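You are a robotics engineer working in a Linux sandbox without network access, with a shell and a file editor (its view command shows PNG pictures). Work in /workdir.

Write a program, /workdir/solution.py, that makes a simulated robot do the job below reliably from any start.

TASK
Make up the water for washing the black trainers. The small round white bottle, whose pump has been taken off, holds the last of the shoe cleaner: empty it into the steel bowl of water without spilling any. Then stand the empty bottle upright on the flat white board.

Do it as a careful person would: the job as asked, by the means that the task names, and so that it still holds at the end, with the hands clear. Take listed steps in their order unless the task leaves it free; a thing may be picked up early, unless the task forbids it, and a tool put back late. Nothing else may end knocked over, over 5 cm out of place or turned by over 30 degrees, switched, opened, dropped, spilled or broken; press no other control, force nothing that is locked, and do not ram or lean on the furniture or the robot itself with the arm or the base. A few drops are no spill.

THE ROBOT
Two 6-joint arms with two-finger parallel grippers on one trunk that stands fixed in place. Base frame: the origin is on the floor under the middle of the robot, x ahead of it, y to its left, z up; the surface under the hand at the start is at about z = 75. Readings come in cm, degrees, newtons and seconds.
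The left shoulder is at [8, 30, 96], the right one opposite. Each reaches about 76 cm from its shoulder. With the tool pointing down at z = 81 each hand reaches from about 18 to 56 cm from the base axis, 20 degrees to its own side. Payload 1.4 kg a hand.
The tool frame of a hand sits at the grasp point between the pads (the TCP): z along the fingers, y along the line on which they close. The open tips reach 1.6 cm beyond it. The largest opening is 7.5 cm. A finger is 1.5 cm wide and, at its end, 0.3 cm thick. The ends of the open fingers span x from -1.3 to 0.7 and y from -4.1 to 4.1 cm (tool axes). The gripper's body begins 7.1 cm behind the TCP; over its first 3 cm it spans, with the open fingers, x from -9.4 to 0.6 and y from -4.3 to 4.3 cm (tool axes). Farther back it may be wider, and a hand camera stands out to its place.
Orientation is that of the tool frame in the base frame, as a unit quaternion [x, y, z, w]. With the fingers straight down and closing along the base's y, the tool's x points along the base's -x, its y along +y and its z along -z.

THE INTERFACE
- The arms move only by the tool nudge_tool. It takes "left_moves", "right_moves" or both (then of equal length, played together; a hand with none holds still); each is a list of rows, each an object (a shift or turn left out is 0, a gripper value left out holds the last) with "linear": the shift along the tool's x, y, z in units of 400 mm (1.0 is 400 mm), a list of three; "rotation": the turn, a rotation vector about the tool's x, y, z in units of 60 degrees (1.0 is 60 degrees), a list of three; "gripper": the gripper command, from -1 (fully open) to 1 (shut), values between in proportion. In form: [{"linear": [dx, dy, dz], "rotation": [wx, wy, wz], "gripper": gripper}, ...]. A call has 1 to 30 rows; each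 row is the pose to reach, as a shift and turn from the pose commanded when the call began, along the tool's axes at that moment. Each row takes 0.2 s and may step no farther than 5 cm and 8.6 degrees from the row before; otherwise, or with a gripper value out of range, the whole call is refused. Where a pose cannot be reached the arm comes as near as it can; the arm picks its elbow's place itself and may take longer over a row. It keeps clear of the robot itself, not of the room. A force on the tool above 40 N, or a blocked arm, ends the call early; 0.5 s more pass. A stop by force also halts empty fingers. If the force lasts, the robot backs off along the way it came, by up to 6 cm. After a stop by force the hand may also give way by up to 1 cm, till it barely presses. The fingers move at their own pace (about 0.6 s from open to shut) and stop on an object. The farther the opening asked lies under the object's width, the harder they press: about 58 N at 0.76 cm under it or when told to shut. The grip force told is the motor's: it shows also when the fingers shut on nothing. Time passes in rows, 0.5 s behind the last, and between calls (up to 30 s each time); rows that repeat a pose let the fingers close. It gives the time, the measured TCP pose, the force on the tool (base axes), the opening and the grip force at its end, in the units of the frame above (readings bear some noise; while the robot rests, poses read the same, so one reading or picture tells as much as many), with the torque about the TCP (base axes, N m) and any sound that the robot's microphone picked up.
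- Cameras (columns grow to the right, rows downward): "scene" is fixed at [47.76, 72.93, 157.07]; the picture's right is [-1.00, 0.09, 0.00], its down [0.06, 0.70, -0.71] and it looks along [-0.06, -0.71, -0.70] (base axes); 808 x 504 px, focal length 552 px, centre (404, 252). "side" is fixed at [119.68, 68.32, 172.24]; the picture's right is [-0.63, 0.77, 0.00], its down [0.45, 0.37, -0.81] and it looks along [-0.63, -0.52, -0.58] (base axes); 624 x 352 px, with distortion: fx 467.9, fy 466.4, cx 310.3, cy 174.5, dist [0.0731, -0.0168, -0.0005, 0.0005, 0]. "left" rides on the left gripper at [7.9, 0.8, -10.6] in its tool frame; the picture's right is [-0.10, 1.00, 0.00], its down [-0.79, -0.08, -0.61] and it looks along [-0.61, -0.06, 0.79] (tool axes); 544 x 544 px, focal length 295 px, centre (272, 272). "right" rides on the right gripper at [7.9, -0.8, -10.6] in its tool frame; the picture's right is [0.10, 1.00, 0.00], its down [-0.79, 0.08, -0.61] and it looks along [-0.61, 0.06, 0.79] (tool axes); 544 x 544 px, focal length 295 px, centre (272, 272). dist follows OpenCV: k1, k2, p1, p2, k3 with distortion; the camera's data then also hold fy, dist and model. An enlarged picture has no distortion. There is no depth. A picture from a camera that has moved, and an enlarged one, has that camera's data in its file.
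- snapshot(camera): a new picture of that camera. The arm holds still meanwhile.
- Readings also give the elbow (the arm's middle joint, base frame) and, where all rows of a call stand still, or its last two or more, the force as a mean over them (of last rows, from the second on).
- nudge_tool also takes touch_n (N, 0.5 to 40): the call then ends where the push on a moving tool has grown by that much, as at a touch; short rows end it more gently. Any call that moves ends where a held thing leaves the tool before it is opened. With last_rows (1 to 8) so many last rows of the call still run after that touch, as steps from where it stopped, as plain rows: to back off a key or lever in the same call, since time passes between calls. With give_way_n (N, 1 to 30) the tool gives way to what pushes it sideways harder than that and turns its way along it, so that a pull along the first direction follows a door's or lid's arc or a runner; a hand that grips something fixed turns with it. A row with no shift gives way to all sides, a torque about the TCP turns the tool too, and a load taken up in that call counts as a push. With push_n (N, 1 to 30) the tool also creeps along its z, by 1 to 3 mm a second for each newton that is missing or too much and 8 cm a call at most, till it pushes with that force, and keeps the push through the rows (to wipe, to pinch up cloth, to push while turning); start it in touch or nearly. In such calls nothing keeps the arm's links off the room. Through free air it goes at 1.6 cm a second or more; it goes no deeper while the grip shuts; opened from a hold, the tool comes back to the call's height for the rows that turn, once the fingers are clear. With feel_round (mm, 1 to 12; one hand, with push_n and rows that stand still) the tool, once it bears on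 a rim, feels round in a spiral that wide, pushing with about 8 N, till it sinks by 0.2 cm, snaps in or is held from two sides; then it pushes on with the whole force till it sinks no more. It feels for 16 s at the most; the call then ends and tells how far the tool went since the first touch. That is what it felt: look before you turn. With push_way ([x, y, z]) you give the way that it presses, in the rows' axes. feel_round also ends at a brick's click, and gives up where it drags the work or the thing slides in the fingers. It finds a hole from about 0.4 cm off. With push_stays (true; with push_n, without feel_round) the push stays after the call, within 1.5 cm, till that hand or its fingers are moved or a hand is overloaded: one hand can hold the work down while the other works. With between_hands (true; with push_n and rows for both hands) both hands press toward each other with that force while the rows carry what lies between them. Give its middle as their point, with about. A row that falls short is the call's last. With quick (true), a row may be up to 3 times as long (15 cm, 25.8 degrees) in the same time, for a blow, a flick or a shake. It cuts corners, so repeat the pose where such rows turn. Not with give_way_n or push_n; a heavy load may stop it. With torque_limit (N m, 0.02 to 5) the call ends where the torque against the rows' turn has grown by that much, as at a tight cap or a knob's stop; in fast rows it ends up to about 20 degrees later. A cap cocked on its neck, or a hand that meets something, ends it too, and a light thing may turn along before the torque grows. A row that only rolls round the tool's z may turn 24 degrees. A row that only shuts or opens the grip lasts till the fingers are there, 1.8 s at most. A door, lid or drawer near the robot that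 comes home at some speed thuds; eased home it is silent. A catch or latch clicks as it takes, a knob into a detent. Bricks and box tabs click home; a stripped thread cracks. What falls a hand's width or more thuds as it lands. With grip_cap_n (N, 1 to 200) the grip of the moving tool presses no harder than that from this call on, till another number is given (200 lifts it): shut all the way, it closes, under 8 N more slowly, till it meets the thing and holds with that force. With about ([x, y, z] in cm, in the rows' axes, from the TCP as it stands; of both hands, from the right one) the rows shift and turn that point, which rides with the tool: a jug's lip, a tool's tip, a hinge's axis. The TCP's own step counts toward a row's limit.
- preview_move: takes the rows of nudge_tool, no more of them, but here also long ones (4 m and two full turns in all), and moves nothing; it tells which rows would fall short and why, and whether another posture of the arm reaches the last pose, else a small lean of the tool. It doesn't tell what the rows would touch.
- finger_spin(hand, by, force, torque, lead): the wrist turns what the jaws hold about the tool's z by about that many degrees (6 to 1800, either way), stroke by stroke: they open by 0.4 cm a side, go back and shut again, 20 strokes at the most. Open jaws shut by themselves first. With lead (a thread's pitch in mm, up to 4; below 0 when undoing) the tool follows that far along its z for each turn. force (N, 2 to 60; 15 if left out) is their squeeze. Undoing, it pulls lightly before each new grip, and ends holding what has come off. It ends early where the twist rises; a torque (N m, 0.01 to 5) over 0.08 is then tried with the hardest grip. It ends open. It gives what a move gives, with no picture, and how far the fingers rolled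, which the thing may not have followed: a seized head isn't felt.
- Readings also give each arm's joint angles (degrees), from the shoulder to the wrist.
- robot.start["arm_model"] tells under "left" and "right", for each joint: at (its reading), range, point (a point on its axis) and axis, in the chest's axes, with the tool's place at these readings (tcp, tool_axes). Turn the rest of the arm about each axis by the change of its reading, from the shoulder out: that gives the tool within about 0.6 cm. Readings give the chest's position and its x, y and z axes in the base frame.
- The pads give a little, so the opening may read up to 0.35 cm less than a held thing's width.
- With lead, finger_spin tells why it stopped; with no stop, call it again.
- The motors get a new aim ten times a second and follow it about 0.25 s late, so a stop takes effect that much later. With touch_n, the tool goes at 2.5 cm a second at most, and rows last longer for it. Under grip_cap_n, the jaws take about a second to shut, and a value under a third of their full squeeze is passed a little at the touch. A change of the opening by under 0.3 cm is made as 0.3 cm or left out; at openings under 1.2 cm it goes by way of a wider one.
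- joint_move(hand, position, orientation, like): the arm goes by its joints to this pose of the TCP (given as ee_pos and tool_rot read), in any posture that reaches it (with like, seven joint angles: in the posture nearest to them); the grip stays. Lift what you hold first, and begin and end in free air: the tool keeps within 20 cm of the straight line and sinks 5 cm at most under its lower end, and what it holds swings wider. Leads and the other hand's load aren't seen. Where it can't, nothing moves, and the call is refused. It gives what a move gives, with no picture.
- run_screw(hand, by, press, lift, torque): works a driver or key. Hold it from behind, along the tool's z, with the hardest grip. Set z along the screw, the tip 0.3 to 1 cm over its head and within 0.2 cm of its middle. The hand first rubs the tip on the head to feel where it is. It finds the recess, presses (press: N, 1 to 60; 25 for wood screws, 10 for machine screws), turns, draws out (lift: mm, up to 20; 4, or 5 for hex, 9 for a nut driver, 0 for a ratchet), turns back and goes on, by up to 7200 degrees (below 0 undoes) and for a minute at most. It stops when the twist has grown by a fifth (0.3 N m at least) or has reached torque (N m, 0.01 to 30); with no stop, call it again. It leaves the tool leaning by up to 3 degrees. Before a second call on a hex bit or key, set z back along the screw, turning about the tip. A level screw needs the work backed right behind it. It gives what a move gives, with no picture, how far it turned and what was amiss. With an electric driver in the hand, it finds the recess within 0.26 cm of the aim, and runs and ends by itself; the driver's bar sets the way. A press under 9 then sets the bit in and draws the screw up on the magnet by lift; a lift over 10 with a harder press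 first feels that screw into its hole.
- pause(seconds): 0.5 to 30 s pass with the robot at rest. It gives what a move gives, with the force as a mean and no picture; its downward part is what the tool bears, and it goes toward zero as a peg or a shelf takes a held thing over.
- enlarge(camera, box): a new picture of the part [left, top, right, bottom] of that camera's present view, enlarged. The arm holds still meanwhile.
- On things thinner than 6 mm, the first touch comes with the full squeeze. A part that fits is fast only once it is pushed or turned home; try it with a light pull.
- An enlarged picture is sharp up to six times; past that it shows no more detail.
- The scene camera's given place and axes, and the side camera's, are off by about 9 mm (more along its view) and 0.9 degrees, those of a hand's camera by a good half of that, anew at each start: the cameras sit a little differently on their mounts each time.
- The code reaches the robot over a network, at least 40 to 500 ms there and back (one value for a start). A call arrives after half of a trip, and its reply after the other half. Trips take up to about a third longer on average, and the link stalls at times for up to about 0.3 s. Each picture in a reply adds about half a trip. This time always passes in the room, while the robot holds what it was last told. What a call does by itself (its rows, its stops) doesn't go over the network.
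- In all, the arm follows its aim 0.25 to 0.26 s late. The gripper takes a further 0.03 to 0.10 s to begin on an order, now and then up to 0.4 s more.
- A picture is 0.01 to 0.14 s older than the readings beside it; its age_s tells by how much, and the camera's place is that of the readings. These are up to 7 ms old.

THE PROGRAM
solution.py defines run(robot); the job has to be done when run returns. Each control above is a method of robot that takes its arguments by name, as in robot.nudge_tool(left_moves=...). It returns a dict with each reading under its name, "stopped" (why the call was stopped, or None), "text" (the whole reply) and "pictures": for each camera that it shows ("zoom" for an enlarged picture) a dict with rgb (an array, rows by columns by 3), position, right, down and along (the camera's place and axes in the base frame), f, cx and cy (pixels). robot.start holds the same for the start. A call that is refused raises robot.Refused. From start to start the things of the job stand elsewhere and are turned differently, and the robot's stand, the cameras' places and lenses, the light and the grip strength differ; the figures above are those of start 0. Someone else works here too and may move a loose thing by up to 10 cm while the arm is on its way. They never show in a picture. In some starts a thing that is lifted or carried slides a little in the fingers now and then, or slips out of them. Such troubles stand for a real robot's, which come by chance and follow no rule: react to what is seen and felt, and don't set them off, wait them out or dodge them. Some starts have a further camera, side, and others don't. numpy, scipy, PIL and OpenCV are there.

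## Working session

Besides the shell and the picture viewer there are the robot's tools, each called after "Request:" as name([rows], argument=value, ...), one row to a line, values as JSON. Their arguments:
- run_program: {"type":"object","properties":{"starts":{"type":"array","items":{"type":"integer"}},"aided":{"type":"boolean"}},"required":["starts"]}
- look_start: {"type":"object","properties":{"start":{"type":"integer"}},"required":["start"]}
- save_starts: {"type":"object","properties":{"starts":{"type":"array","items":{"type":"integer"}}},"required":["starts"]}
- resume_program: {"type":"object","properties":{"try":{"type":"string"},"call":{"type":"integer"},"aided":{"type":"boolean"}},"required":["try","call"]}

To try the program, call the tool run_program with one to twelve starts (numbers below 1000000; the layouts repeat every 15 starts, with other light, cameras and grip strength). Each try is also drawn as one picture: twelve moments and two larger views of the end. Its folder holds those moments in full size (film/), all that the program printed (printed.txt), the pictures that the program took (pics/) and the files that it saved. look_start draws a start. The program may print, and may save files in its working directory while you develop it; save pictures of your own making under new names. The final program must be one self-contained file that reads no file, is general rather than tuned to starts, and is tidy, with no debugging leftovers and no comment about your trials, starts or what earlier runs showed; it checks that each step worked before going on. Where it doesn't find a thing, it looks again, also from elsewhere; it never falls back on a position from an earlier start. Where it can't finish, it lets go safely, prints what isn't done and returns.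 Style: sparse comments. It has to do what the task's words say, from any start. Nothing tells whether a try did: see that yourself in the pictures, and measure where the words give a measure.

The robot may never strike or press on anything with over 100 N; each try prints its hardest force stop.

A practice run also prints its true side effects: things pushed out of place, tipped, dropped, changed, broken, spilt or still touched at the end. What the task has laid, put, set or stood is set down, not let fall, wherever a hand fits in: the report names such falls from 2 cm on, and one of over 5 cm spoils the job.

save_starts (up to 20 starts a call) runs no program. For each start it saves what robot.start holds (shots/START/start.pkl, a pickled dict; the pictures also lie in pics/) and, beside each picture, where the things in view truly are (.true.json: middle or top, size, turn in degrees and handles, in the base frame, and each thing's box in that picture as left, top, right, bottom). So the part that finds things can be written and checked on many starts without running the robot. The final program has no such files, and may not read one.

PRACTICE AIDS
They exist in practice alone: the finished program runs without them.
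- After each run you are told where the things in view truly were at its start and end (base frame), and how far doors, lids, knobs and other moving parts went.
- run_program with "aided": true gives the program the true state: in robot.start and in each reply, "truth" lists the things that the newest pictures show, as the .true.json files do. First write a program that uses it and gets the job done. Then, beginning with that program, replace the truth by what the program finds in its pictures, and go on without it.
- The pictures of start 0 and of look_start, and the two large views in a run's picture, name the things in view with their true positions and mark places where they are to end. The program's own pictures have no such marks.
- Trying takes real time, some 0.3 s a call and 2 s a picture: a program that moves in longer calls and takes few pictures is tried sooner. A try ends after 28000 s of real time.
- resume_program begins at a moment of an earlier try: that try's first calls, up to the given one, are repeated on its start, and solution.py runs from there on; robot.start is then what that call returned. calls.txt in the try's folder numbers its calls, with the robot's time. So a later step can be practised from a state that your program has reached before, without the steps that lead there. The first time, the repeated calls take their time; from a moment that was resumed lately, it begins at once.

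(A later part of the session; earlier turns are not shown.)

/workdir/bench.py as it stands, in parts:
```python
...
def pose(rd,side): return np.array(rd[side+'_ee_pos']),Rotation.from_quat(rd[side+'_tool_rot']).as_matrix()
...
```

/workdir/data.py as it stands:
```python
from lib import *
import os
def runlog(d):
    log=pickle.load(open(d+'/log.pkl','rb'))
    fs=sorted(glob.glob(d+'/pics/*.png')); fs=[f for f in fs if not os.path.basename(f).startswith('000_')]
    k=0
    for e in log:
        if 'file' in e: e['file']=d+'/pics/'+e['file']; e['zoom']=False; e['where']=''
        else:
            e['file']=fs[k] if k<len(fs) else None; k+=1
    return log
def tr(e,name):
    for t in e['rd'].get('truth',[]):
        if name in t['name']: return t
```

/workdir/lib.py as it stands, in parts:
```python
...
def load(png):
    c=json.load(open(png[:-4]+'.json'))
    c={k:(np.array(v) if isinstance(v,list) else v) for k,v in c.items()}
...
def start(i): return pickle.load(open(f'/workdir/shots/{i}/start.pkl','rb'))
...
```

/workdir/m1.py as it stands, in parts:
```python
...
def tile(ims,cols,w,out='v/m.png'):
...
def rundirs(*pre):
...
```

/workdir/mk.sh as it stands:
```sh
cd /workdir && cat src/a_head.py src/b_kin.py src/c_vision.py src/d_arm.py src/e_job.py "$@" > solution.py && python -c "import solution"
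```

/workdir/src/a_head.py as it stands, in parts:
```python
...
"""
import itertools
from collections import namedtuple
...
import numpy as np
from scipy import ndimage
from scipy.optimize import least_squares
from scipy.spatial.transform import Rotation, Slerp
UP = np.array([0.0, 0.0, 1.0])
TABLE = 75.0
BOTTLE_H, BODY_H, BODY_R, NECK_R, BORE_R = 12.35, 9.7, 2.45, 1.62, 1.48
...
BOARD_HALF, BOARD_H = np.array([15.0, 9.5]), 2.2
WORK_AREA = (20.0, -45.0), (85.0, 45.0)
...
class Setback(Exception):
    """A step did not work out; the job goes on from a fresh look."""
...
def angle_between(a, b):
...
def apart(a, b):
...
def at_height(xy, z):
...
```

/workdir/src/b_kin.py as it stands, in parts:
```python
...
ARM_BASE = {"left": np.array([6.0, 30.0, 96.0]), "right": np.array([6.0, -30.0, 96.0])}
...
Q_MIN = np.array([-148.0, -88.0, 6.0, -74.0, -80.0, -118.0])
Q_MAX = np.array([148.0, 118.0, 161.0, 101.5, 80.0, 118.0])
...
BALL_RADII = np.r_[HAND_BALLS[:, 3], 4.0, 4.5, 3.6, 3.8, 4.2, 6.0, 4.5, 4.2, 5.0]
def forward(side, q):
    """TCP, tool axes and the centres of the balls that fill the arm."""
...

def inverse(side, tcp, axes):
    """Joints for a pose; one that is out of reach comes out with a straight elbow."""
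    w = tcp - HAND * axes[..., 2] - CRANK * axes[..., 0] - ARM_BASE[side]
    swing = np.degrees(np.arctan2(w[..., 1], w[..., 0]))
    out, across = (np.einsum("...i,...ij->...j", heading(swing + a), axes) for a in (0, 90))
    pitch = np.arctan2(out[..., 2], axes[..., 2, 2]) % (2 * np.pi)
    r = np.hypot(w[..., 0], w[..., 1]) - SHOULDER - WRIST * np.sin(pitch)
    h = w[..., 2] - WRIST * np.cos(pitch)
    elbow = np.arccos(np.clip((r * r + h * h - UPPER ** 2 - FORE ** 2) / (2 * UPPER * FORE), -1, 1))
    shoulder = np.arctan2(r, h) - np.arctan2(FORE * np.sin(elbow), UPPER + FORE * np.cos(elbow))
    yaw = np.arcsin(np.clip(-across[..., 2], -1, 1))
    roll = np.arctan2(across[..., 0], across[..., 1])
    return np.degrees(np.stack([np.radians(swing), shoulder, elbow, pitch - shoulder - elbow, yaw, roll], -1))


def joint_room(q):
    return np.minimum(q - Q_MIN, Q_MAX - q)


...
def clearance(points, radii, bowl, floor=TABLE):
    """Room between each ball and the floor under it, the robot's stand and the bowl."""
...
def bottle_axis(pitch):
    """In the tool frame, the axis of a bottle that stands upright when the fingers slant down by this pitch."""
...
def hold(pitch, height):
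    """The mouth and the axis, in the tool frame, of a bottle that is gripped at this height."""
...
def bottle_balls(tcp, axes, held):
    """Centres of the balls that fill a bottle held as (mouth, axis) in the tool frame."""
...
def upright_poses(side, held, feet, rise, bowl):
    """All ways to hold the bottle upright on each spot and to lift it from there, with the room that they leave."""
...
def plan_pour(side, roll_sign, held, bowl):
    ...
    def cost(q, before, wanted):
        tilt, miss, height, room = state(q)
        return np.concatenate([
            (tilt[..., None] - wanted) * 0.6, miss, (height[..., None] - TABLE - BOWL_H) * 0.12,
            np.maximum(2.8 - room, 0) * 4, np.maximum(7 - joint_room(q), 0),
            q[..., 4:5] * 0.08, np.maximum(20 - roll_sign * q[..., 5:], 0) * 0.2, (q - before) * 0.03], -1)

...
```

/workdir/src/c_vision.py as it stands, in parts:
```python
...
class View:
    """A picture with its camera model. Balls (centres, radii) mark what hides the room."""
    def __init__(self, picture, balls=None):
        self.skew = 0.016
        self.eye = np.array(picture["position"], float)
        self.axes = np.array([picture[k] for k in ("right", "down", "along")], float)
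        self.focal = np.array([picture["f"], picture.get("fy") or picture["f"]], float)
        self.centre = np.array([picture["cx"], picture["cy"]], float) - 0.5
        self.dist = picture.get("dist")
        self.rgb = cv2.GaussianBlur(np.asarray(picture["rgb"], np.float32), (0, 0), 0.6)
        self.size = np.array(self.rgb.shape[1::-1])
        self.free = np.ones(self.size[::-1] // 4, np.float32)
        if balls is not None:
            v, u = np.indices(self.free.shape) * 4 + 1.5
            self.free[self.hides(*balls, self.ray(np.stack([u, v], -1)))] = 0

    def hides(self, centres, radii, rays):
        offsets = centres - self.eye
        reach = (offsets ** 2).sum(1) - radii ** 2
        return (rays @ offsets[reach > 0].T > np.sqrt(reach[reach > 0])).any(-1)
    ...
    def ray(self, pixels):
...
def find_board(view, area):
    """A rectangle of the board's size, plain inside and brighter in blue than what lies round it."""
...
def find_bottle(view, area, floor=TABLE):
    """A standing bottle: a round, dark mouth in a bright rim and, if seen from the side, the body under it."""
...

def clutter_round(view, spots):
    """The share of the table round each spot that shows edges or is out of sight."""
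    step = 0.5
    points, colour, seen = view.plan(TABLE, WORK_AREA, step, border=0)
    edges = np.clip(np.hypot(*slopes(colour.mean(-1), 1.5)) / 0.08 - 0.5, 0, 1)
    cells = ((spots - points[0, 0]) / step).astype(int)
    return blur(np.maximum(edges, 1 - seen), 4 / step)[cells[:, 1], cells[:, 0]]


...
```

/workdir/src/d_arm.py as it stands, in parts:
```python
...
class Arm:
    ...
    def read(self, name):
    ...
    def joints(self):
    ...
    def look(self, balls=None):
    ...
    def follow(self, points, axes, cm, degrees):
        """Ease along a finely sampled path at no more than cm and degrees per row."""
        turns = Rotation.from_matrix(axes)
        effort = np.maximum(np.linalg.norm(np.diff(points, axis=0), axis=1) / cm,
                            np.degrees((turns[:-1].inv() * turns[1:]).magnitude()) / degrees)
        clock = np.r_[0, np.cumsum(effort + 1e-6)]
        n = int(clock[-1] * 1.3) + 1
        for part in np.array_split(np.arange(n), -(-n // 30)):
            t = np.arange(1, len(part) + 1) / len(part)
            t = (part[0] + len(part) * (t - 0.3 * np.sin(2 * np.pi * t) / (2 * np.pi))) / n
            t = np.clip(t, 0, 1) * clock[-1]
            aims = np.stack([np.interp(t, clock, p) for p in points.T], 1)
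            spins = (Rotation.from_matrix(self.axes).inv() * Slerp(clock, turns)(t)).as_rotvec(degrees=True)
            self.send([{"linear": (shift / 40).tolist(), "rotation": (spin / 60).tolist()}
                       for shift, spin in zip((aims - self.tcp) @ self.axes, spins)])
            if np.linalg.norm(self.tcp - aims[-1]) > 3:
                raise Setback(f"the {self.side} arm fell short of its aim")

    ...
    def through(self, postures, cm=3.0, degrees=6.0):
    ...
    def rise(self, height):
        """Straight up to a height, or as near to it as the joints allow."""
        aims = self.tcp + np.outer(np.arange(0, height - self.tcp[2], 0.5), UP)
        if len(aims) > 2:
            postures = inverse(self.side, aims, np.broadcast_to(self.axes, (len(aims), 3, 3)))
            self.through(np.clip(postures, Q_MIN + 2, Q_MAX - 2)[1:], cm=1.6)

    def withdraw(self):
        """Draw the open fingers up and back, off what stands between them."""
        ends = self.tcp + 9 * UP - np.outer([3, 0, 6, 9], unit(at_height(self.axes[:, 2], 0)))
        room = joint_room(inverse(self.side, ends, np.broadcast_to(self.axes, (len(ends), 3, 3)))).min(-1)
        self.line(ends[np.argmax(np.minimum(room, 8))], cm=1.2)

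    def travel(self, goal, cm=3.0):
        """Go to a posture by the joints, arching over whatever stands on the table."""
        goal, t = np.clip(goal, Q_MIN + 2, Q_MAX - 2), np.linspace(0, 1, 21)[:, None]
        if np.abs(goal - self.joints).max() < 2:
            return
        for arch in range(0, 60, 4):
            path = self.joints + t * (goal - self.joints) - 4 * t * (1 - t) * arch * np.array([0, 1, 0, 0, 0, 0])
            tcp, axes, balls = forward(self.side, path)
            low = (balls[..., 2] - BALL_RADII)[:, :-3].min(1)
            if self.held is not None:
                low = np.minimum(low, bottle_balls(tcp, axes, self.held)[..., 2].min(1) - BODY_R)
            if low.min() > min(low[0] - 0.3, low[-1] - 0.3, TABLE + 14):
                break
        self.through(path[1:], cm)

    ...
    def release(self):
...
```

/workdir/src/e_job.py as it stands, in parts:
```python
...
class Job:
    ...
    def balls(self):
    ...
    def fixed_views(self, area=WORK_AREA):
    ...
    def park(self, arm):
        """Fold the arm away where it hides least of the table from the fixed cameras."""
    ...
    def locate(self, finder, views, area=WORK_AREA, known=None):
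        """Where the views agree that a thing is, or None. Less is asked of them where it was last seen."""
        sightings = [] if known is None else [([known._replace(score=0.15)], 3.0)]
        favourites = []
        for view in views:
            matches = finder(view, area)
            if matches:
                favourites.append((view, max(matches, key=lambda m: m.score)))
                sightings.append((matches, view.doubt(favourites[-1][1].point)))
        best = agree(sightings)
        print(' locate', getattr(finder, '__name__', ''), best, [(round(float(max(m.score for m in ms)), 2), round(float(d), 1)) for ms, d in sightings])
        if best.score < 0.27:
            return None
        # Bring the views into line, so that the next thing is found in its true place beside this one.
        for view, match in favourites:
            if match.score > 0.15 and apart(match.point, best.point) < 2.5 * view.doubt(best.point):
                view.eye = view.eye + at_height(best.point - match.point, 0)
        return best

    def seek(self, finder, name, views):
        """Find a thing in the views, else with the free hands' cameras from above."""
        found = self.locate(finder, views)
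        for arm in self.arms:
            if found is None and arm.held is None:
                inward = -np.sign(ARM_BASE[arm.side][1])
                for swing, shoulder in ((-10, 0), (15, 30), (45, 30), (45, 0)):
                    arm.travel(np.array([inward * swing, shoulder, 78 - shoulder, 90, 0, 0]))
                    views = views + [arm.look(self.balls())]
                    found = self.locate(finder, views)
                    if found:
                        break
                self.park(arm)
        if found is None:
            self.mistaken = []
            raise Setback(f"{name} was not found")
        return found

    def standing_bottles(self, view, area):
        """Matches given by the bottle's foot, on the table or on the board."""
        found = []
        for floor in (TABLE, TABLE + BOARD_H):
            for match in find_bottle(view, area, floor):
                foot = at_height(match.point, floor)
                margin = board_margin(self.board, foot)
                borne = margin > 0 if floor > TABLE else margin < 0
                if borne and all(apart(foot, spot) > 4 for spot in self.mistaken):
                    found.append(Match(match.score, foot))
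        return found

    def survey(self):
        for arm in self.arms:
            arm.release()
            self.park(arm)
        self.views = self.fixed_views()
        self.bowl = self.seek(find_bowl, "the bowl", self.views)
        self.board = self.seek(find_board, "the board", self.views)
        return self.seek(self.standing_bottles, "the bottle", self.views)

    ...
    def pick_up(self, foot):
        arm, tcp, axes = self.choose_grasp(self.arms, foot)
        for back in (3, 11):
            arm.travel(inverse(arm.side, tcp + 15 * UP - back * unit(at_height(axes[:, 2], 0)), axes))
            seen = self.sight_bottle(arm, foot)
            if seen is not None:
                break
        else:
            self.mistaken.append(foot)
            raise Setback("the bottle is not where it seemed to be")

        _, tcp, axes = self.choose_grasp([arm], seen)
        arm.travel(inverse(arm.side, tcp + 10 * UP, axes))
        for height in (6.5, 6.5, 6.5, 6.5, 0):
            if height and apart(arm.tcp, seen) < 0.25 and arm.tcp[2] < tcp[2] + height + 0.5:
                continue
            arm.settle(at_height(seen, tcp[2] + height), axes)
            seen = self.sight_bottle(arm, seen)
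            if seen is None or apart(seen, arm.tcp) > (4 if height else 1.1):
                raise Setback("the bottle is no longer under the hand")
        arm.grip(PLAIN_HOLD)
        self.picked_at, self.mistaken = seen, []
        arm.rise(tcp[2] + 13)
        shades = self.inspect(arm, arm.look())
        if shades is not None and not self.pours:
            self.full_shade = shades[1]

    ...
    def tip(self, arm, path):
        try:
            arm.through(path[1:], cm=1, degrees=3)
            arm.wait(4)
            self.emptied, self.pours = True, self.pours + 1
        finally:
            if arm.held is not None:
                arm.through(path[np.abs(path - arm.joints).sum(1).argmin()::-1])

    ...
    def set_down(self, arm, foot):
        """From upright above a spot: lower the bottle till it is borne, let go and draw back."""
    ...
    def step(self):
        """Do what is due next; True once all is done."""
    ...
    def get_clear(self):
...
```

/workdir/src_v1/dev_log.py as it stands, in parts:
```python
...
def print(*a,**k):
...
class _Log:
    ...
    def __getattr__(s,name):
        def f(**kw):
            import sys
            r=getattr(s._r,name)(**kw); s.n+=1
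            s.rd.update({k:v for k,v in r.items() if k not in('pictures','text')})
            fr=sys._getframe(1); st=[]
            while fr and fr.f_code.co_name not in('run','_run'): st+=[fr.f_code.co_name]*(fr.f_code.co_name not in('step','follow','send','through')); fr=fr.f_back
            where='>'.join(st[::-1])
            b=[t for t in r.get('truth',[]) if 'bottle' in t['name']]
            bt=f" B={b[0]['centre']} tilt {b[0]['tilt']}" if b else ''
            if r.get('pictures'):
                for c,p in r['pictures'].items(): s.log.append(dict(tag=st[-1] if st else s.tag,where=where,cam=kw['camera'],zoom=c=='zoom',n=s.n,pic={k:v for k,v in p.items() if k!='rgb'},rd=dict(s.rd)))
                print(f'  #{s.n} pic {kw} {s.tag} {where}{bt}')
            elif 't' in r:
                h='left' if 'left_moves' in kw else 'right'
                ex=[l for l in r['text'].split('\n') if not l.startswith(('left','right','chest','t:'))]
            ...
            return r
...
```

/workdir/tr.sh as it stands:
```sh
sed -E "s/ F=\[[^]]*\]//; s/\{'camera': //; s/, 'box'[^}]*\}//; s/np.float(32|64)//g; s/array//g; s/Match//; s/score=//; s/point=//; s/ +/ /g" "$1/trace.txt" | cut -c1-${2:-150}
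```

```bash
cd /workdir && sh tr.sh runs/008_start33 220 | grep -E "locate|inspect|sight |Setback" | head -40; for s in 37 41; do echo == $s; sh tr.sh runs/008_start$s 200 | grep -B4 -A3 Setback; done
```

```text
 locate find_bowl ((1.3223803198222788), ([68.81, -4.42, 84.6 ]), yaw=0.0) [(0.67, 2.9), (0.65, 2.2)]
 locate find_board ((1.2384301), ([39.72, 5.19, 77.2 ]), yaw=(177.0)) [(0.52, 4.1), (0.72, 2.7)]
 locate standing_bottles ((1.3635318895403996), ([ 40.12, -20.36, 75. ]), yaw=0.0) [(1.2, 3.9), (0.17, 3.2)]
 sight ((0.9646915606581357), ([ 38.92, -19.28, 87.35]), yaw=0.0)
 sight ((1.0117765631007358), ([ 39.04, -19.76, 87.35]), yaw=0.0)
 sight ((1.0049266209092695), ([ 39.04, -19.88, 87.35]), yaw=0.0)
 sight ((0.9317807097308819), ([ 39.04, -20. , 87.35]), yaw=0.0)
 inspect 0.81 (([ 2.15, 0.05, -2.83]), ([ 0.62, 0. , -0.79])) [0.17 0.21]
 locate find_bowl ((1.4255251920550382), ([69.26, -3.98, 84.6 ]), yaw=0.0) [(0.15, 3.0), (0.49, 2.9), (0.56, 2.2), (0.22, 1.7)]
 inspect 0.83 (([ 2.23, 0.07, -2.79]), ([ 0.66, 0. , -0.75])) [0.06 0.1 ]
 locate find_board ((0.91986656), ([40.08, 5.3 , 77.2 ]), yaw=(177.0)) [(0.15, 3.0), (0.29, 4.1), (0.48, 2.7), (0.03, 5.2)]
 locate find_bowl ((1.318571714297741), ([68.8 , -4.42, 84.6 ]), yaw=0.0) [(0.67, 2.9), (0.65, 2.2)]
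 locate find_board ((0.3458591), ([40. , 32.2, 77.2]), yaw=(87.0)) [(0.04, 4.1), (0.35, 2.3)]
 locate standing_bottles ((2.49015351154977), ([38.51, 3.36, 75. ]), yaw=0.0) [(1.27, 4.1), (1.22, 2.7)]
 sight ((0.44506383431427743), ([41.15, 6.48, 87.35]), yaw=0.0)
 sight ((0.7552675212616013), ([41.63, 5.88, 87.35]), yaw=0.0)
 sight ((0.7451555667305954), ([41.63, 5.76, 87.35]), yaw=0.0)
 sight ((0.6217124706506539), ([41.99, 5.64, 87.35]), yaw=0.0)
 inspect 0.81 (([ 3.84, 0.09, -4.2 ]), ([ 0.63, 0. , -0.77])) [0.05 0.14]
 inspect 0.84 (([ 3.88, 0.1 , -4.21]), ([ 0.65, 0. , -0.76])) [0.06 0.15]
 locate find_board ((1.2029954), ([39.98, 5.27, 77.2 ]), yaw=(177.0)) [(0.15, 3.0), (0.49, 4.1), (0.71, 2.7), (-0.04, 3.1)]
 inspect 0.82 (([ 3.96, 0.11, -4.28]), ([ 0.66, 0. , -0.75])) [0.08 0.18]
 locate find_board ((0.973078), ([39.6 , 5.45, 77.2 ]), yaw=(177.0)) [(0.15, 3.0), (0.32, 4.1), (0.48, 2.7), (0.03, 1.9)]
 locate find_bowl ((1.321676573080798), ([68.81, -4.42, 84.6 ]), yaw=0.0) [(0.67, 2.9), (0.65, 2.2)]
 locate find_board ((0.3424578), ([40. , 32.2, 77.2]), yaw=(87.0)) [(0.04, 4.1), (0.34, 2.3)]
 locate standing_bottles ((2.3153658332422573), ([37.85, 2.23, 75. ]), yaw=0.0) [(1.09, 4.1), (1.22, 2.8)]
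 sight ((0.4560141535212061), ([40.37, 5.47, 87.35]), yaw=0.0)
 sight ((0.6777137335504029), ([41.09, 4.99, 87.35]), yaw=0.0)
 sight ((0.732430196792152), ([41.09, 4.87, 87.35]), yaw=0.0)
 sight ((0.619039034907625), ([41.45, 4.75, 87.35]), yaw=0.0)
 inspect 0.83 (([ 3.79, 0.08, -4.29]), ([ 0.64, 0. , -0.77])) [0.05 0.14]
 inspect 0.83 (([ 3.83, 0.09, -4.3 ]), ([ 0.65, 0. , -0.76])) [0.05 0.14]
 locate find_board ((1.2047198), ([40.06, 5.28, 77.2 ]), yaw=(177.0)) [(0.15, 3.0), (0.49, 4.1), (0.71, 2.7), (-0.04, 6.0)]
 inspect 0.85 (([ 3.89, 0.09, -4.34]), ([ 0.67, 0. , -0.75])) [0.08 0.17]
 locate find_board ((0.9813073), ([39.55, 5.53, 77.2 ]), yaw=(177.0)) [(0.15, 3.0), (0.32, 4.1), (0.48, 2.7), (0.04, 2.0)]
 locate find_bowl ((1.3264818621144825), ([68.8 , -4.42, 84.6 ]), yaw=0.0) [(0.67, 2.9), (0.65, 2.2)]
 locate find_board ((0.35310277), ([40. , 32.2, 77.2]), yaw=(87.0)) [(0.04, 4.1), (0.35, 2.3)]
 locate standing_bottles ((2.3761353437668893), ([38.02, 2.65, 75. ]), yaw=0.0) [(1.22, 4.1), (1.16, 2.8)]
 sight ((0.49230314901053407), ([40.54, 5.77, 87.35]), yaw=0.0)
 sight ((0.6838966093687775), ([41.14, 5.29, 87.35]), yaw=0.0)
== 37
 #41 t=87.0 r attempt>stand_on_board>set_down>touch_down n=2 p=[38.94, 16.52, 86.67] w=3.48 g=10.3 B=[40.6, 14.9, 83.4] tilt 2 
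 #42 t=87.9 r attempt>stand_on_board>set_down>touch_down n=2 p=[39.09, 16.46, 86.63] w=3.48 g=10.2 B=[40.7, 14.9, 83.4] tilt 2 
 #43 t=89.7 r attempt>stand_on_board>set_down>release n=2 p=[39.15, 16.4, 86.74] w=7.48 g=0.0 B=[40.9, 14.7, 83.4] tilt 0 
 #44 t=92.5 r attempt>stand_on_board>set_down>withdraw>line n=11 p=[36.16, 16.64, 92.57] w=7.48 g=0.2 B=[40.9, 14.7, 83.4] tilt 0 
Setback: the right arm fell short of its aim
 #45 t=93.9 r attempt>get_clear>rise n=4 p=[36.11, 16.58, 97.79] w=7.48 g=0.1 B=[40.9, 14.7, 83.4] tilt 0 
 #46 t=99.4 r attempt>survey>park>travel n=25 p=[45.81, -32.36, 106.58] w=7.48 g=0.1 B=[40.9, 14.7, 83.4] tilt 0 
 #47 t=105.0 r attempt>survey>park>travel n=25 p=[17.53, -46.95, 104.94] w=7.48 g=0.1 B=[40.9, 14.7, 83.4] tilt 0 
== 41
 locate find_bowl ((1.4334569644026374), ([75.1 , -8.55, 84.6 ]), yaw=0.0) [(0.15, 3.0), (0.68, 2.5), (0.4, 2.5), (0.21, 1.7)]
 #29 t=57.3 r attempt>pour>tip n=21 p=[78.68, -3.15, 90.6] w=3.72 g=7.4 B=[78.9, -2.7, 89.1] tilt 95 
 #30 t=62.2 r attempt>pour>tip n=21 p=[76.67, -5.64, 104.35] w=3.72 g=7.0 B=[77.9, -4.7, 103.6] tilt 146 
 #31 t=67.6 r attempt>pour>tip n=23 p=[76.16, -4.13, 91.96] w=3.72 g=7.5 B=[76.5, -3.7, 89.4] tilt 56 
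Setback: the right arm fell short of its aim
 #32 t=70.4 r attempt>get_clear>rise n=8 p=[74.59, -5.05, 90.58] w=3.53 g=8.7 B=[74.4, -4.9, 88.1] tilt 50 
 #33 t=71.8 r attempt>pour>travel n=3 p=[76.22, -4.17, 94.43] w=3.53 g=10.3 B=[76.5, -3.8, 91.9] tilt 56 
 #34 pic 'scene' start attempt>pour>fixed_views B=[76.5, -3.8, 91.9] tilt 56
```

```bash
cd /workdir && cat > v1.py <<'E'
from bench import *
import sys
d=sys.argv[1]; ns=[int(x) for x in sys.argv[2].split(',')]
ims=[]
for e in runlog(d):
    if e['n'] in ns and e['n']:
        im=cv2.imread(e['file']); cv2.putText(im,f"#{e['n']}",(5,25),0,.8,(0,255,255),2); ims.append(im)
tile(ims,int(sys.argv[3]),int(sys.argv[4]))
E
python v1.py runs/008_start30 30,34,41,47,53,54,55,64 4 480
```

```text
(no output)
```

View /workdir/v/m.png

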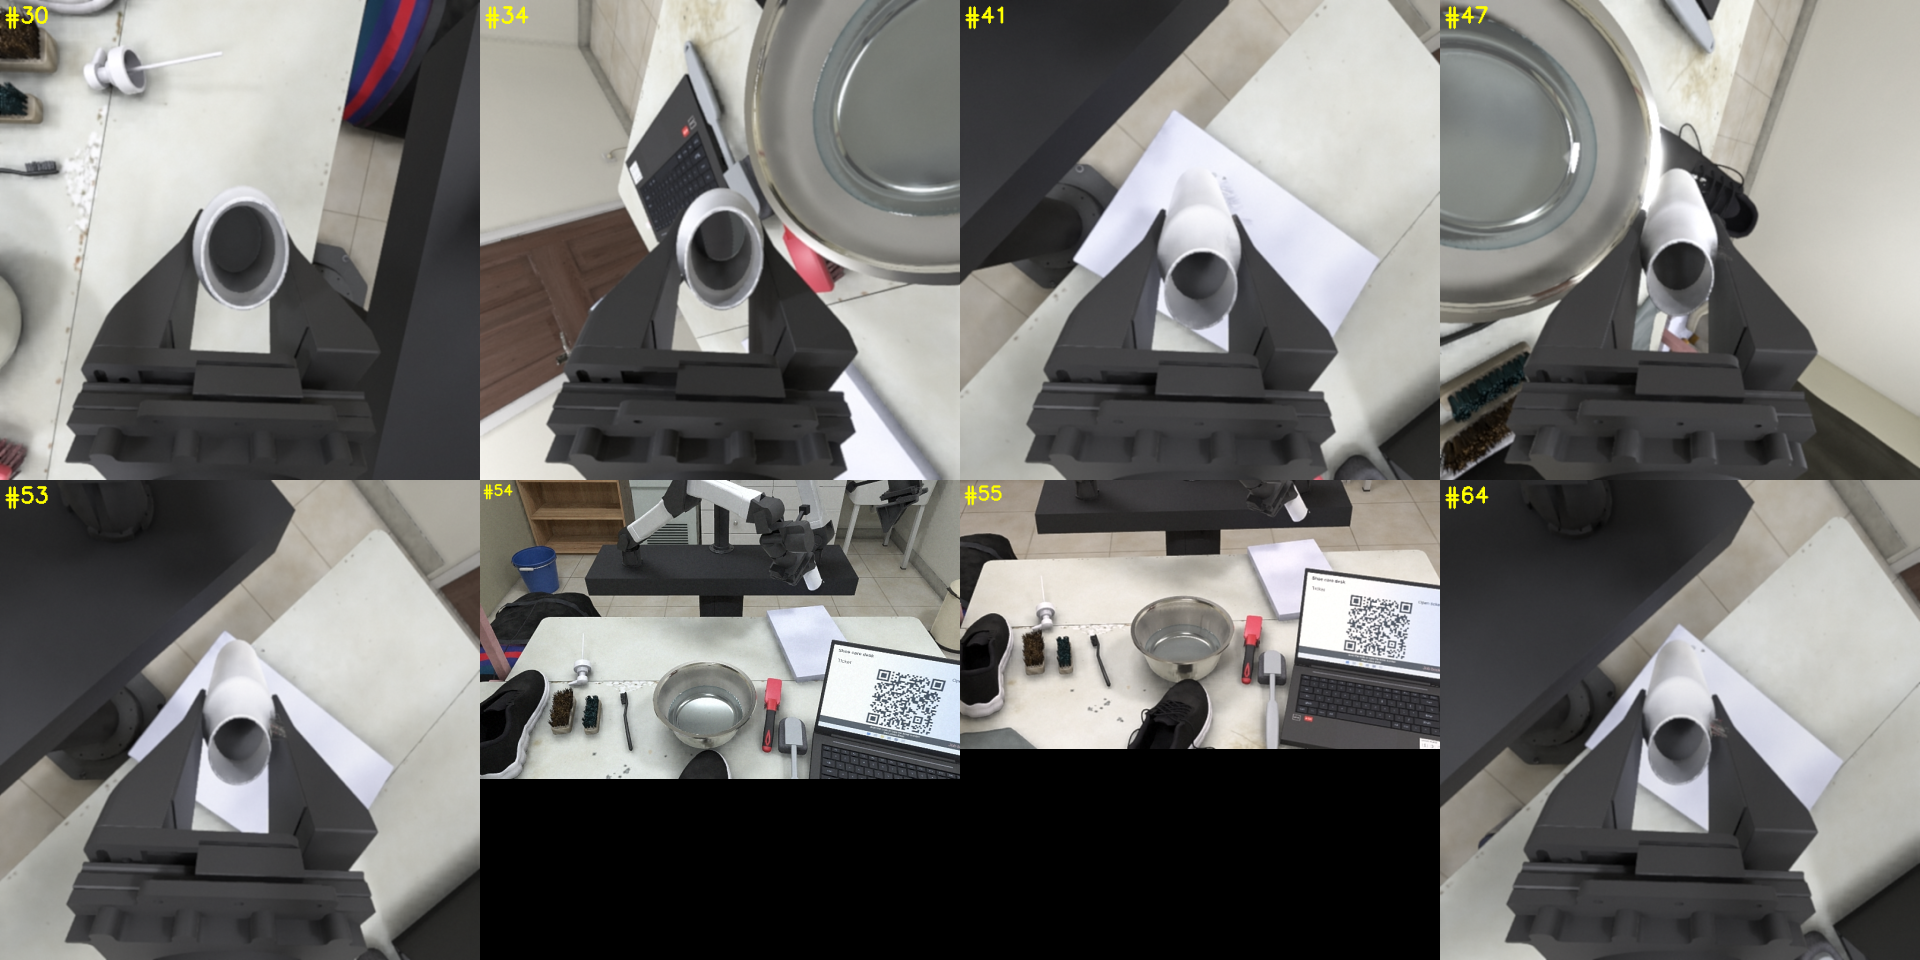

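```bash
cd /workdir && cat > chk.py <<'E'
from bench import *
log=runlog('runs/008_start30')
g=lambda n:[e for e in log if e['n']==n][0]['rd']
t0,a0=pose(g(34),'right'); t1,a1=pose(g(41),'right')
q0,q1=inverse('right',t0,a0),inverse('right',t1,a1); print(q0,q1)
held=(np.array([2.71,0,-4.33]),bottle_axis(54.)); bowl=np.array([63.7,-4.4,84.6])
t=np.linspace(0,1,21)[:,None]
for arch in(0,4,8):
    path=q0+t*(q1-q0)-4*t*(1-t)*arch*np.array([0,1,0,0,0,0])
    tcp,ax,b=forward('right',path); bb=bottle_balls(tcp,ax,held)
    print(arch,'low',np.minimum((b[...,2]-BALL_RADII)[:,:-3].min(1),bb[...,2].min(1)-BODY_R))
    print(' clear bottle',clearance(bb-2.5*UP,BODY_R,bowl).min(1)); print(' clear hand',clearance(b-2.5*UP,BALL_RADII,bowl).min(1))
    print(' tcp z',tcp[:,2],'tilt',angle_between(ax@held[1],UP))
E
python chk.py; grep -n "" runs/006_start0/trace.txt | sed -n 25,40p | cut -c1-220
```

```text
[ 32.39  51.14  42.62  41.68  -0.05 -90.25] [ 53.71  64.71  17.72  86.07 -34.19 109.25]
0 low [88.71 88.   87.33 86.71 86.15 85.65 85.23 84.87 84.58 84.37 84.22 84.14 84.12 84.15 84.22 84.33 84.47 84.63 84.8  84.98 85.16]
 clear bottle [1.61 0.9  0.47 0.78 1.24 2.   3.49 5.62 7.08 6.87 6.72 6.64 6.62 6.65 6.72 6.83 6.97 7.13 7.3  7.48 7.66]
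 clear hand [0.5 0.5 0.5 0.5 0.5 0.5 0.5 0.5 0.5 0.5 0.5 0.5 0.5 0.5 0.5 0.5 0.5 0.5 0.5 0.5 0.5]
 tcp z [93.85 92.77 91.76 90.86 90.07 89.43 88.93 88.59 88.42 88.39 88.51 88.76 89.11 89.54 90.02 90.53 91.04 91.51 91.93 92.27 92.51] tilt [54.7  59.22 63.17 66.43 68.9  70.49 71.15 70.84 69.56 67.33 64.19 60.23 55.51 50.13 44.17 37.7  30.82 23.59 16.07  8.32  0.41]
4 low [88.71 88.86 88.94 88.98 88.97 88.93 88.85 88.76 88.64 88.51 88.36 88.2  88.01 87.8  87.56 87.28 86.97 86.6  86.18 85.7  85.16]
 clear bottle [ 1.61  1.76  2.01  2.75  3.46  4.34  5.6   7.33  9.33 11.01 10.86 10.7  10.51 10.3  10.06  9.78  9.47  9.1   8.68  8.2   7.66]
 clear hand [0.5 0.5 0.5 0.5 0.5 0.5 0.5 0.5 0.5 0.5 0.5 0.5 0.5 0.5 0.5 0.5 0.5 0.5 0.5 0.5 0.5]
 tcp z [93.85 93.59 93.3  93.   92.72 92.49 92.31 92.2  92.17 92.22 92.34 92.51 92.72 92.94 93.15 93.32 93.42 93.41 93.28 92.98 92.51] tilt [54.7  59.76 64.24 68.01 70.98 73.05 74.14 74.2  73.21 71.18 68.14 64.17 59.35 53.76 47.51 40.66 33.32 25.55 17.43  9.03  0.41]
8 low [88.71 89.72 90.56 91.25 91.8  92.21 92.5  92.67 92.73 92.68 92.53 92.28 91.93 91.48 90.92 90.26 89.48 88.58 87.56 86.42 85.16]
 clear bottle [ 1.61  2.62  3.59  4.76  5.96  7.09  8.25  9.75 11.49 13.35 15.03 14.78 14.43 13.98 13.42 12.76 11.98 11.08 10.06  8.92  7.66]
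 clear hand [0.5 0.5 0.5 0.5 0.5 0.5 0.5 0.5 0.5 0.5 0.5 0.5 0.5 0.5 0.5 0.5 0.5 0.5 0.5 0.5 0.5]
 tcp z [93.85 94.41 94.83 95.15 95.38 95.56 95.7  95.83 95.95 96.07 96.18 96.27 96.34 96.36 96.29 96.12 95.81 95.32 94.62 93.69 92.51] tilt [54.7  60.31 65.31 69.6  73.07 75.62 77.14 77.57 76.87 75.03 72.09 68.12 63.19 57.4  50.85 43.62 35.82 27.53 18.81  9.74  0.41]
25:  #24 pic {'camera': 'scene'} prepour snap B=[64.3, 1.5, 94.9] tilt 57
26:  #25 t=48.2 r through>follow>send n=26 p=[68.0, 0.68, 91.55] F=[-5.1, -2.8, 1.2] w=3.58 g=8.2 B=[68.0, 1.8, 92.5] tilt 96 
27:  #26 pic {'camera': 'right'} pour95 snap B=[68.0, 1.8, 92.5] tilt 96
28:  #27 t=53.2 r through>follow>send n=20 p=[67.02, -1.57, 99.85] F=[5.5, 3.1, -0.5] w=3.58 g=7.8 B=[66.3, -0.9, 101.7] tilt 135 
29:  #28 t=57.9 r  n=0 p=[66.94, -1.58, 99.97] F=[1.1, -0.2, 0.5] w=3.58 g=7.8 B=[66.2, -1.0, 101.9] tilt 135 
30:  #29 pic {'camera': 'right'} drained snap B=[66.2, -1.0, 101.9] tilt 135
31:  #30 t=63.5 r through>follow>send n=23 p=[64.9, 0.0, 91.99] F=[-5.9, -4.5, -2.2] w=3.58 g=7.8 B=[65.5, 0.2, 92.5] tilt 54 
32:place [3. 5.] [32.72 20.49 85.  ] 124.0 2.3774798514858375 [ 49.14  64.83  16.41  88.02 -34.57 108.49]
33:  #31 t=68.0 r travel>through>follow>send n=23 p=[50.8, 8.73, 91.75] F=[-1.5, 0.3, -0.3] w=2.41 g=0.0 B=[50.8, 7.4, 79.3] tilt 116 ['stopped in row 18 (right hand): the held thing left the tool; the commanded pose is 
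34:  #32 pic {'camera': 'right'} preplace snap B=[50.8, 7.4, 79.3] tilt 116
35:  #33 pic {'camera': 'scene'} preplace snap B=[50.6, 7.5, 79.3] tilt 116
36:  #34 t=71.2 r line>follow>send n=21 p=[47.27, 10.25, 89.63] F=[3.5, 1.5, -0.7] w=0.0 g=0.2 B=[50.6, 7.5, 79.3] tilt 116 
37:  #35 pic {'camera': 'right'} low snap B=[50.6, 7.5, 79.3] tilt 116
38:  #36 t=72.8 r line>follow>send n=3 p=[47.53, 10.48, 89.67] F=[-2.1, -2.3, -1.6] w=0.0 g=0.1 B=[50.6, 7.5, 79.3] tilt 116 
39:  #37 t=74.1 r line>follow>send n=3 p=[47.57, 10.52, 89.57] F=[-3.4, -3.3, -1.4] w=0.0 g=0.1 B=[50.6, 7.5, 79.3] tilt 116 
40:  #38 t=75.4 r line>follow>send n=3 p=[47.58, 10.55, 89.63] F=[-3.1, -3.0, 0.3] w=0.0 g=0.2 B=[50.6, 7.5, 79.3] tilt 116 
```

```bash
cd /workdir && python - <<'E'
p='src/b_kin.py'; s=open(p).read()
s=s.replace('''def inverse(side, tcp, axes):
    """Joints for a pose; one that is out of reach comes out with a straight elbow."""''','''def inverse(side, tcp, axes, least_bend=0.0):
    """Joints for a pose; one that is out of reach comes out with the least bend in the elbow."""''')
s=s.replace('''    shoulder = np.arctan2(r, h) -''','''    elbow = np.maximum(elbow, np.radians(least_bend))
    shoulder = np.arctan2(r, h) -''')
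s=s.replace('''def joint_room(q):''','''def nearest(side, tcp, axes):
    """Joints that come as near to a pose as their ranges allow."""
    axes = np.broadcast_to(axes, tcp.shape + (3,))
    return np.clip(inverse(side, tcp, axes, Q_MIN[2] + 2), Q_MIN + 2, Q_MAX - 2)


def joint_room(q):''')
s=s.replace("np.maximum(2.8 - room, 0) * 4","np.maximum(3.8 - room, 0) * 4")
open(p,'w').write(s)

p='src/d_arm.py'; s=open(p).read()
s=s.replace('''            if np.linalg.norm(self.tcp - aims[-1]) > 3:''','''            print('   err', self.tcp - aims[-1], 'joints', self.joints - inverse(self.side, aims[-1], Slerp(clock, turns)(t[-1]).as_matrix()))
            if np.linalg.norm(self.tcp - aims[-1]) > 6:''')
s=s.replace('''            postures = inverse(self.side, aims, np.broadcast_to(self.axes, (len(aims), 3, 3)))
            self.through(np.clip(postures, Q_MIN + 2, Q_MAX - 2)[1:], cm=1.6)
''','''            self.through(nearest(self.side, aims[1:], self.axes), cm=1.6)
''')
s=s.replace("self.tcp + 9 * UP - np.outer([3, 0, 6, 9]","self.tcp + 11 * UP - np.outer([3, 0, 6, 9]")
s=s.replace('''            if low.min() > min(low[0] - 0.3, low[-1] - 0.3, TABLE + 14):
                break''','''            ramps = np.minimum(*(low[end] + 0.4 * apart(tcp, tcp[end]) for end in (0, -1)))
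            if (low > np.minimum(ramps, TABLE + 17) - 0.5).all():
                break''')
s=s.replace("range(0, 60, 4)","range(0, 40, 2)")
open(p,'w').write(s)

p='src/e_job.py'; s=open(p).read()
s=s.replace("arm.travel(inverse(arm.side,","arm.travel(nearest(arm.side,")
s=s.replace('''                arm.through(path[np.abs(path - arm.joints).sum(1).argmin()::-1])''','''                back = path[np.abs(path - arm.joints).sum(1).argmin()::-1]
                arm.through(back - np.outer(np.minimum(np.arange(len(back)), 4), [0, 1, 0, 0, 0, 0]))''')
s=s.replace("known._replace(score=0.15)","known._replace(score=0.2)")
s=s.replace('''    def seek(self, finder, name, views):''','''    def seek(self, finder, name, views, known=None):''')
s=s.replace("found = self.locate(finder, views)","found = self.locate(finder, views, known=known)")
s=s.replace('''self.seek(find_board, "the board", self.views)''','''self.seek(find_board_under_bottle, "the board", self.views, known=self.board)''')
open(p,'w').write(s)

p='src/c_vision.py'; s=open(p).read()
s=s.replace('''        if balls is not None:
            v, u = np.indices(self.free.shape) * 4 + 1.5
            self.free[self.hides(*balls, self.ray(np.stack([u, v], -1)))] = 0
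''','''        if balls is not None:
            self.cover(*balls)

    def cover(self, centres, radii):
        v, u = np.indices(self.free.shape) * 4 + 1.5
        self.free = self.free * ~self.hides(centres, radii, self.ray(np.stack([u, v], -1)))
''')
s=s.replace('''def clutter_round(''','''def find_board_under_bottle(view, area):
    """The board, in a view where the bottle may stand on it or in front of it."""
    bottle = max(find_bottle(view, area, TABLE + BOARD_H), key=lambda m: m.score)
    if bottle.score > 0.3:
        view = copy.copy(view)
        view.cover(bottle.point - np.outer([1, 4, 7, 10, 12], UP), np.full(5, BODY_R + 1.2))
    return find_board(view, area)


def clutter_round(''')
open(p,'w').write(s)
p='src/a_head.py'; s=open(p).read()
s=s.replace("import itertools","import copy\nimport itertools").replace("from scipy import ndimage\n","")
open(p,'w').write(s)
E
grep -n ndimage src/[a-e]_*.py
cat > b_be.py <<'E'
from bench import *
for d in rundirs('007','008'):
    log=runlog(d); T={}
    es=[]
    for e in log:
        for t in e['rd'].get('truth',[]): T[t['name'].split()[-1]]=t
        e['T']=dict(T)
        if e['zoom'] and 'survey' in e['where']: es.append(e)
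    ncam=len({e['cam'] for e in es})
    s=d.split('start')[1]
    for e in es[:ncam]+es[ncam:2*ncam]:
        v=View(load(e['file']),balls(e['rd'])); c=np.array(e['T']['board']['centre'])
        out=''
        for f in(find_board,find_board_under_bottle):
            ms=f(v,WORK_AREA); tru=max([m.score for m in ms if apart(m.point,c)<7]+[-1]); fal=max([m.score for m in ms if apart(m.point,c)>=7]+[-1])
            out+=f' {tru:5.2f}/{fal:5.2f}'
        s+=f" | {e['cam'][:2]}{out}"
    print(s)
E
python b_be.py
```

```text
14 | sc  0.85/ 0.14  0.85/ 0.14 | si  0.38/ 0.03  0.38/ 0.03 | sc  0.55/ 0.13  0.75/ 0.14 | si  0.07/ 0.03  0.28/ 0.03
19 | sc  0.84/ 0.20  0.84/ 0.20 | si  0.88/ 0.10  0.88/ 0.10 | sc  0.49/ 0.20  0.71/ 0.20 | si  0.44/ 0.10  0.80/ 0.10
30 | sc  0.17/ 0.07  0.17/ 0.07 | si  0.01/ 0.22  0.01/ 0.22 | sc -1.00/ 0.08 -1.00/ 0.08 | si -1.00/ 0.12 -1.00/ 0.12
31 | sc  0.91/ 0.03  0.91/ 0.03 | si  0.91/-0.03  0.91/-0.03 | sc  0.56/ 0.02  0.83/ 0.02 | si  0.54/-0.06  0.79/-0.05
32 | sc  0.65/ 0.13  0.65/ 0.13 | si  0.39/ 0.06  0.39/ 0.06 | sc  0.27/ 0.12  0.52/ 0.12 | si -0.04/ 0.05  0.27/ 0.06
33 | sc  0.49/ 0.04  0.49/ 0.04 | si  0.71/ 0.34  0.71/ 0.34 | sc -0.02/ 0.04  0.32/ 0.04 | si  0.31/ 0.34  0.55/ 0.34
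34 | sc  0.83/ 0.25  0.83/ 0.25 | si  0.62/ 0.14  0.62/ 0.14 | sc  0.47/ 0.25  0.65/ 0.25 | si  0.23/ 0.14  0.47/ 0.14
35 | sc  0.87/ 0.02  0.87/ 0.02 | si  0.91/ 0.09  0.91/ 0.09 | sc  0.46/ 0.02  0.73/ 0.02 | si  0.57/ 0.08  0.85/ 0.09
36 | sc  0.71/ 0.08  0.71/ 0.08 | si  0.91/ 0.07  0.91/ 0.07 | sc  0.27/ 0.08  0.54/ 0.08 | si  0.52/ 0.07  0.79/ 0.07
37 | sc  0.87/ 0.05  0.87/ 0.05 | si  0.88/ 0.06  0.88/ 0.06 | sc  0.60/ 0.05  0.83/ 0.05 | si  0.62/ 0.06  0.79/ 0.06
38 | sc  0.87/ 0.18  0.87/ 0.18 | si  0.54/ 0.13  0.54/ 0.13 | sc  0.49/ 0.18  0.74/ 0.18 | si  0.17/ 0.12  0.43/ 0.12
39 | sc  0.90/ 0.07  0.90/ 0.07 | si  0.88/-0.04  0.88/-0.04 | sc  0.60/ 0.06  0.72/ 0.06 | si  0.55/-0.04  0.87/-0.04
40 | sc  0.93/ 0.06  0.93/ 0.18 | si  0.89/ 0.11  0.89/ 0.10 | sc  0.43/ 0.04  0.75/ 0.04 | si  0.58/-0.02  0.77/-0.02
41 | sc  0.92/-0.01  0.92/-0.01 | si  0.93/ 0.04  0.93/ 0.05 | sc  0.55/-0.01  0.76/-0.01 | si  0.60/ 0.03  0.74/ 0.04
```

```bash
cd /workdir && cat > src/dev_pivot.py <<'E'

def run(robot):
    global PLAIN_HOLD
    job=Job(robot); job.get_clear()
    for _ in range(3): job.step()
    rng=np.random.default_rng(int(abs(robot.start['pictures']['scene']['position'][0])*100))
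    T=lambda n:[t for t in robot.rd['truth'] if n in t['name']][0]
    plain=PLAIN_HOLD; arm=job.arms[0]
    job.inspect=lambda *a:None
    for pitch in rng.permutation([25,33,42,66,75,84])[:3]:
        arm.look()
        foot=at_height(T('bottle')['centre'],77.2)
        h=rng.uniform(7.2,8.8); PLAIN_HOLD=hold(float(pitch),h)
        try:
            arm.rise(97)
            job.next_arm=arm
            job.pick_up(foot)
        except Setback as s:
            print(' pivot fail',s); job.get_clear(); continue
        if arm.held is None: break
        robot.rd['hold']=(float(pitch),h)
        def pivot_a(): arm.look()
        def pivot_b(): arm.look()
        pivot_a(); t,a=arm.tcp,arm.axes
        tcp,axes,q,room=upright_poses('right',plain,at_height(foot+rng.uniform(-3,3,3),77.2)[None],9,job.bowl.point)
        k=np.argmax(room[0]+3*(q[0,:,5]*arm.joints[5]>0)); arm.travel(q[0,k]); pivot_b()
        arm.travel(inverse('right',t,a)); job.set_down(arm,job.picked_at)
    PLAIN_HOLD=plain; robot.rd['hold']=None
    arm.rise(97); arm.look(); job.next_arm=arm
    job.pick_up(at_height(T('bottle')['centre'],77.2))
    w=rng.uniform(0.25,0.6); spot=job.board.point*(1-w)+w*job.bowl.point+np.array([0,rng.uniform(-18,3),0])
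    q=nearest('right',at_height(spot,89),arm.axes); q[3]-=rng.uniform(20,50); q[1]+=6
    arm.travel(q); arm.release()
    job.views=None
    for a in job.arms: job.park(a)
    def lying_fixed(): job.fixed_views()
    lying_fixed()
    c=np.array(T('bottle')['centre'])
    for a in job.arms:
        if apart(c,ARM_BASE[a.side])<58:
            out=np.degrees(np.arctan2(*(c-ARM_BASE[a.side])[1::-1]))
            for z,roll in ((97,0),(89,rng.uniform(-90,90))):
                ax=Rotation.from_euler('ZYZ',[out,172,roll],degrees=True).as_matrix()
                a.travel(nearest(a.side,at_height(c+rng.uniform(-3,3,3),z),ax))
                def lying_hand(): a.look()
                lying_hand()
            job.park(a)
E
python - <<'E'
p='/workdir/src/e_job.py'; s=open(p).read()
old=s[s.index("    def seek("):s.index("    def standing_bottles(")]
new='''    def seek(self, finder, name, views, known=None):
        """Find a thing in the views; where they leave doubt, look down with the free hands' cameras as well."""
        found = self.locate(finder, views, known=known)
        for arm in self.arms:
            if arm.held is None and (found is None or found.score < 0.45):
                inward = -np.sign(ARM_BASE[arm.side][1])
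                for swing, shoulder in ((45, 30), (15, 30), (-10, 0), (45, 0)):
                    arm.travel(np.array([inward * swing, shoulder, 78 - shoulder, 90, 0, 0]))
                    views = views + [arm.look(self.balls())]
                    found = self.locate(finder, views, known=known)
                    if found is not None and found.score >= 0.45:
                        break
                self.park(arm)
        if found is None:
            self.mistaken = []
            raise Setback(f"{name} was not found")
        return found

'''
s=s.replace(old,new); open(p,'w').write(s)
p='/workdir/src/dev_log.py'; s=open(p).read()
s=s.replace("not in('step','follow','send','through')","not in('step','follow','send','through','attempt','look')"); open(p,'w').write(s)
E
sh mk.sh src/dev_pivot.py src/dev_log.py
```

```text
(no output)
```

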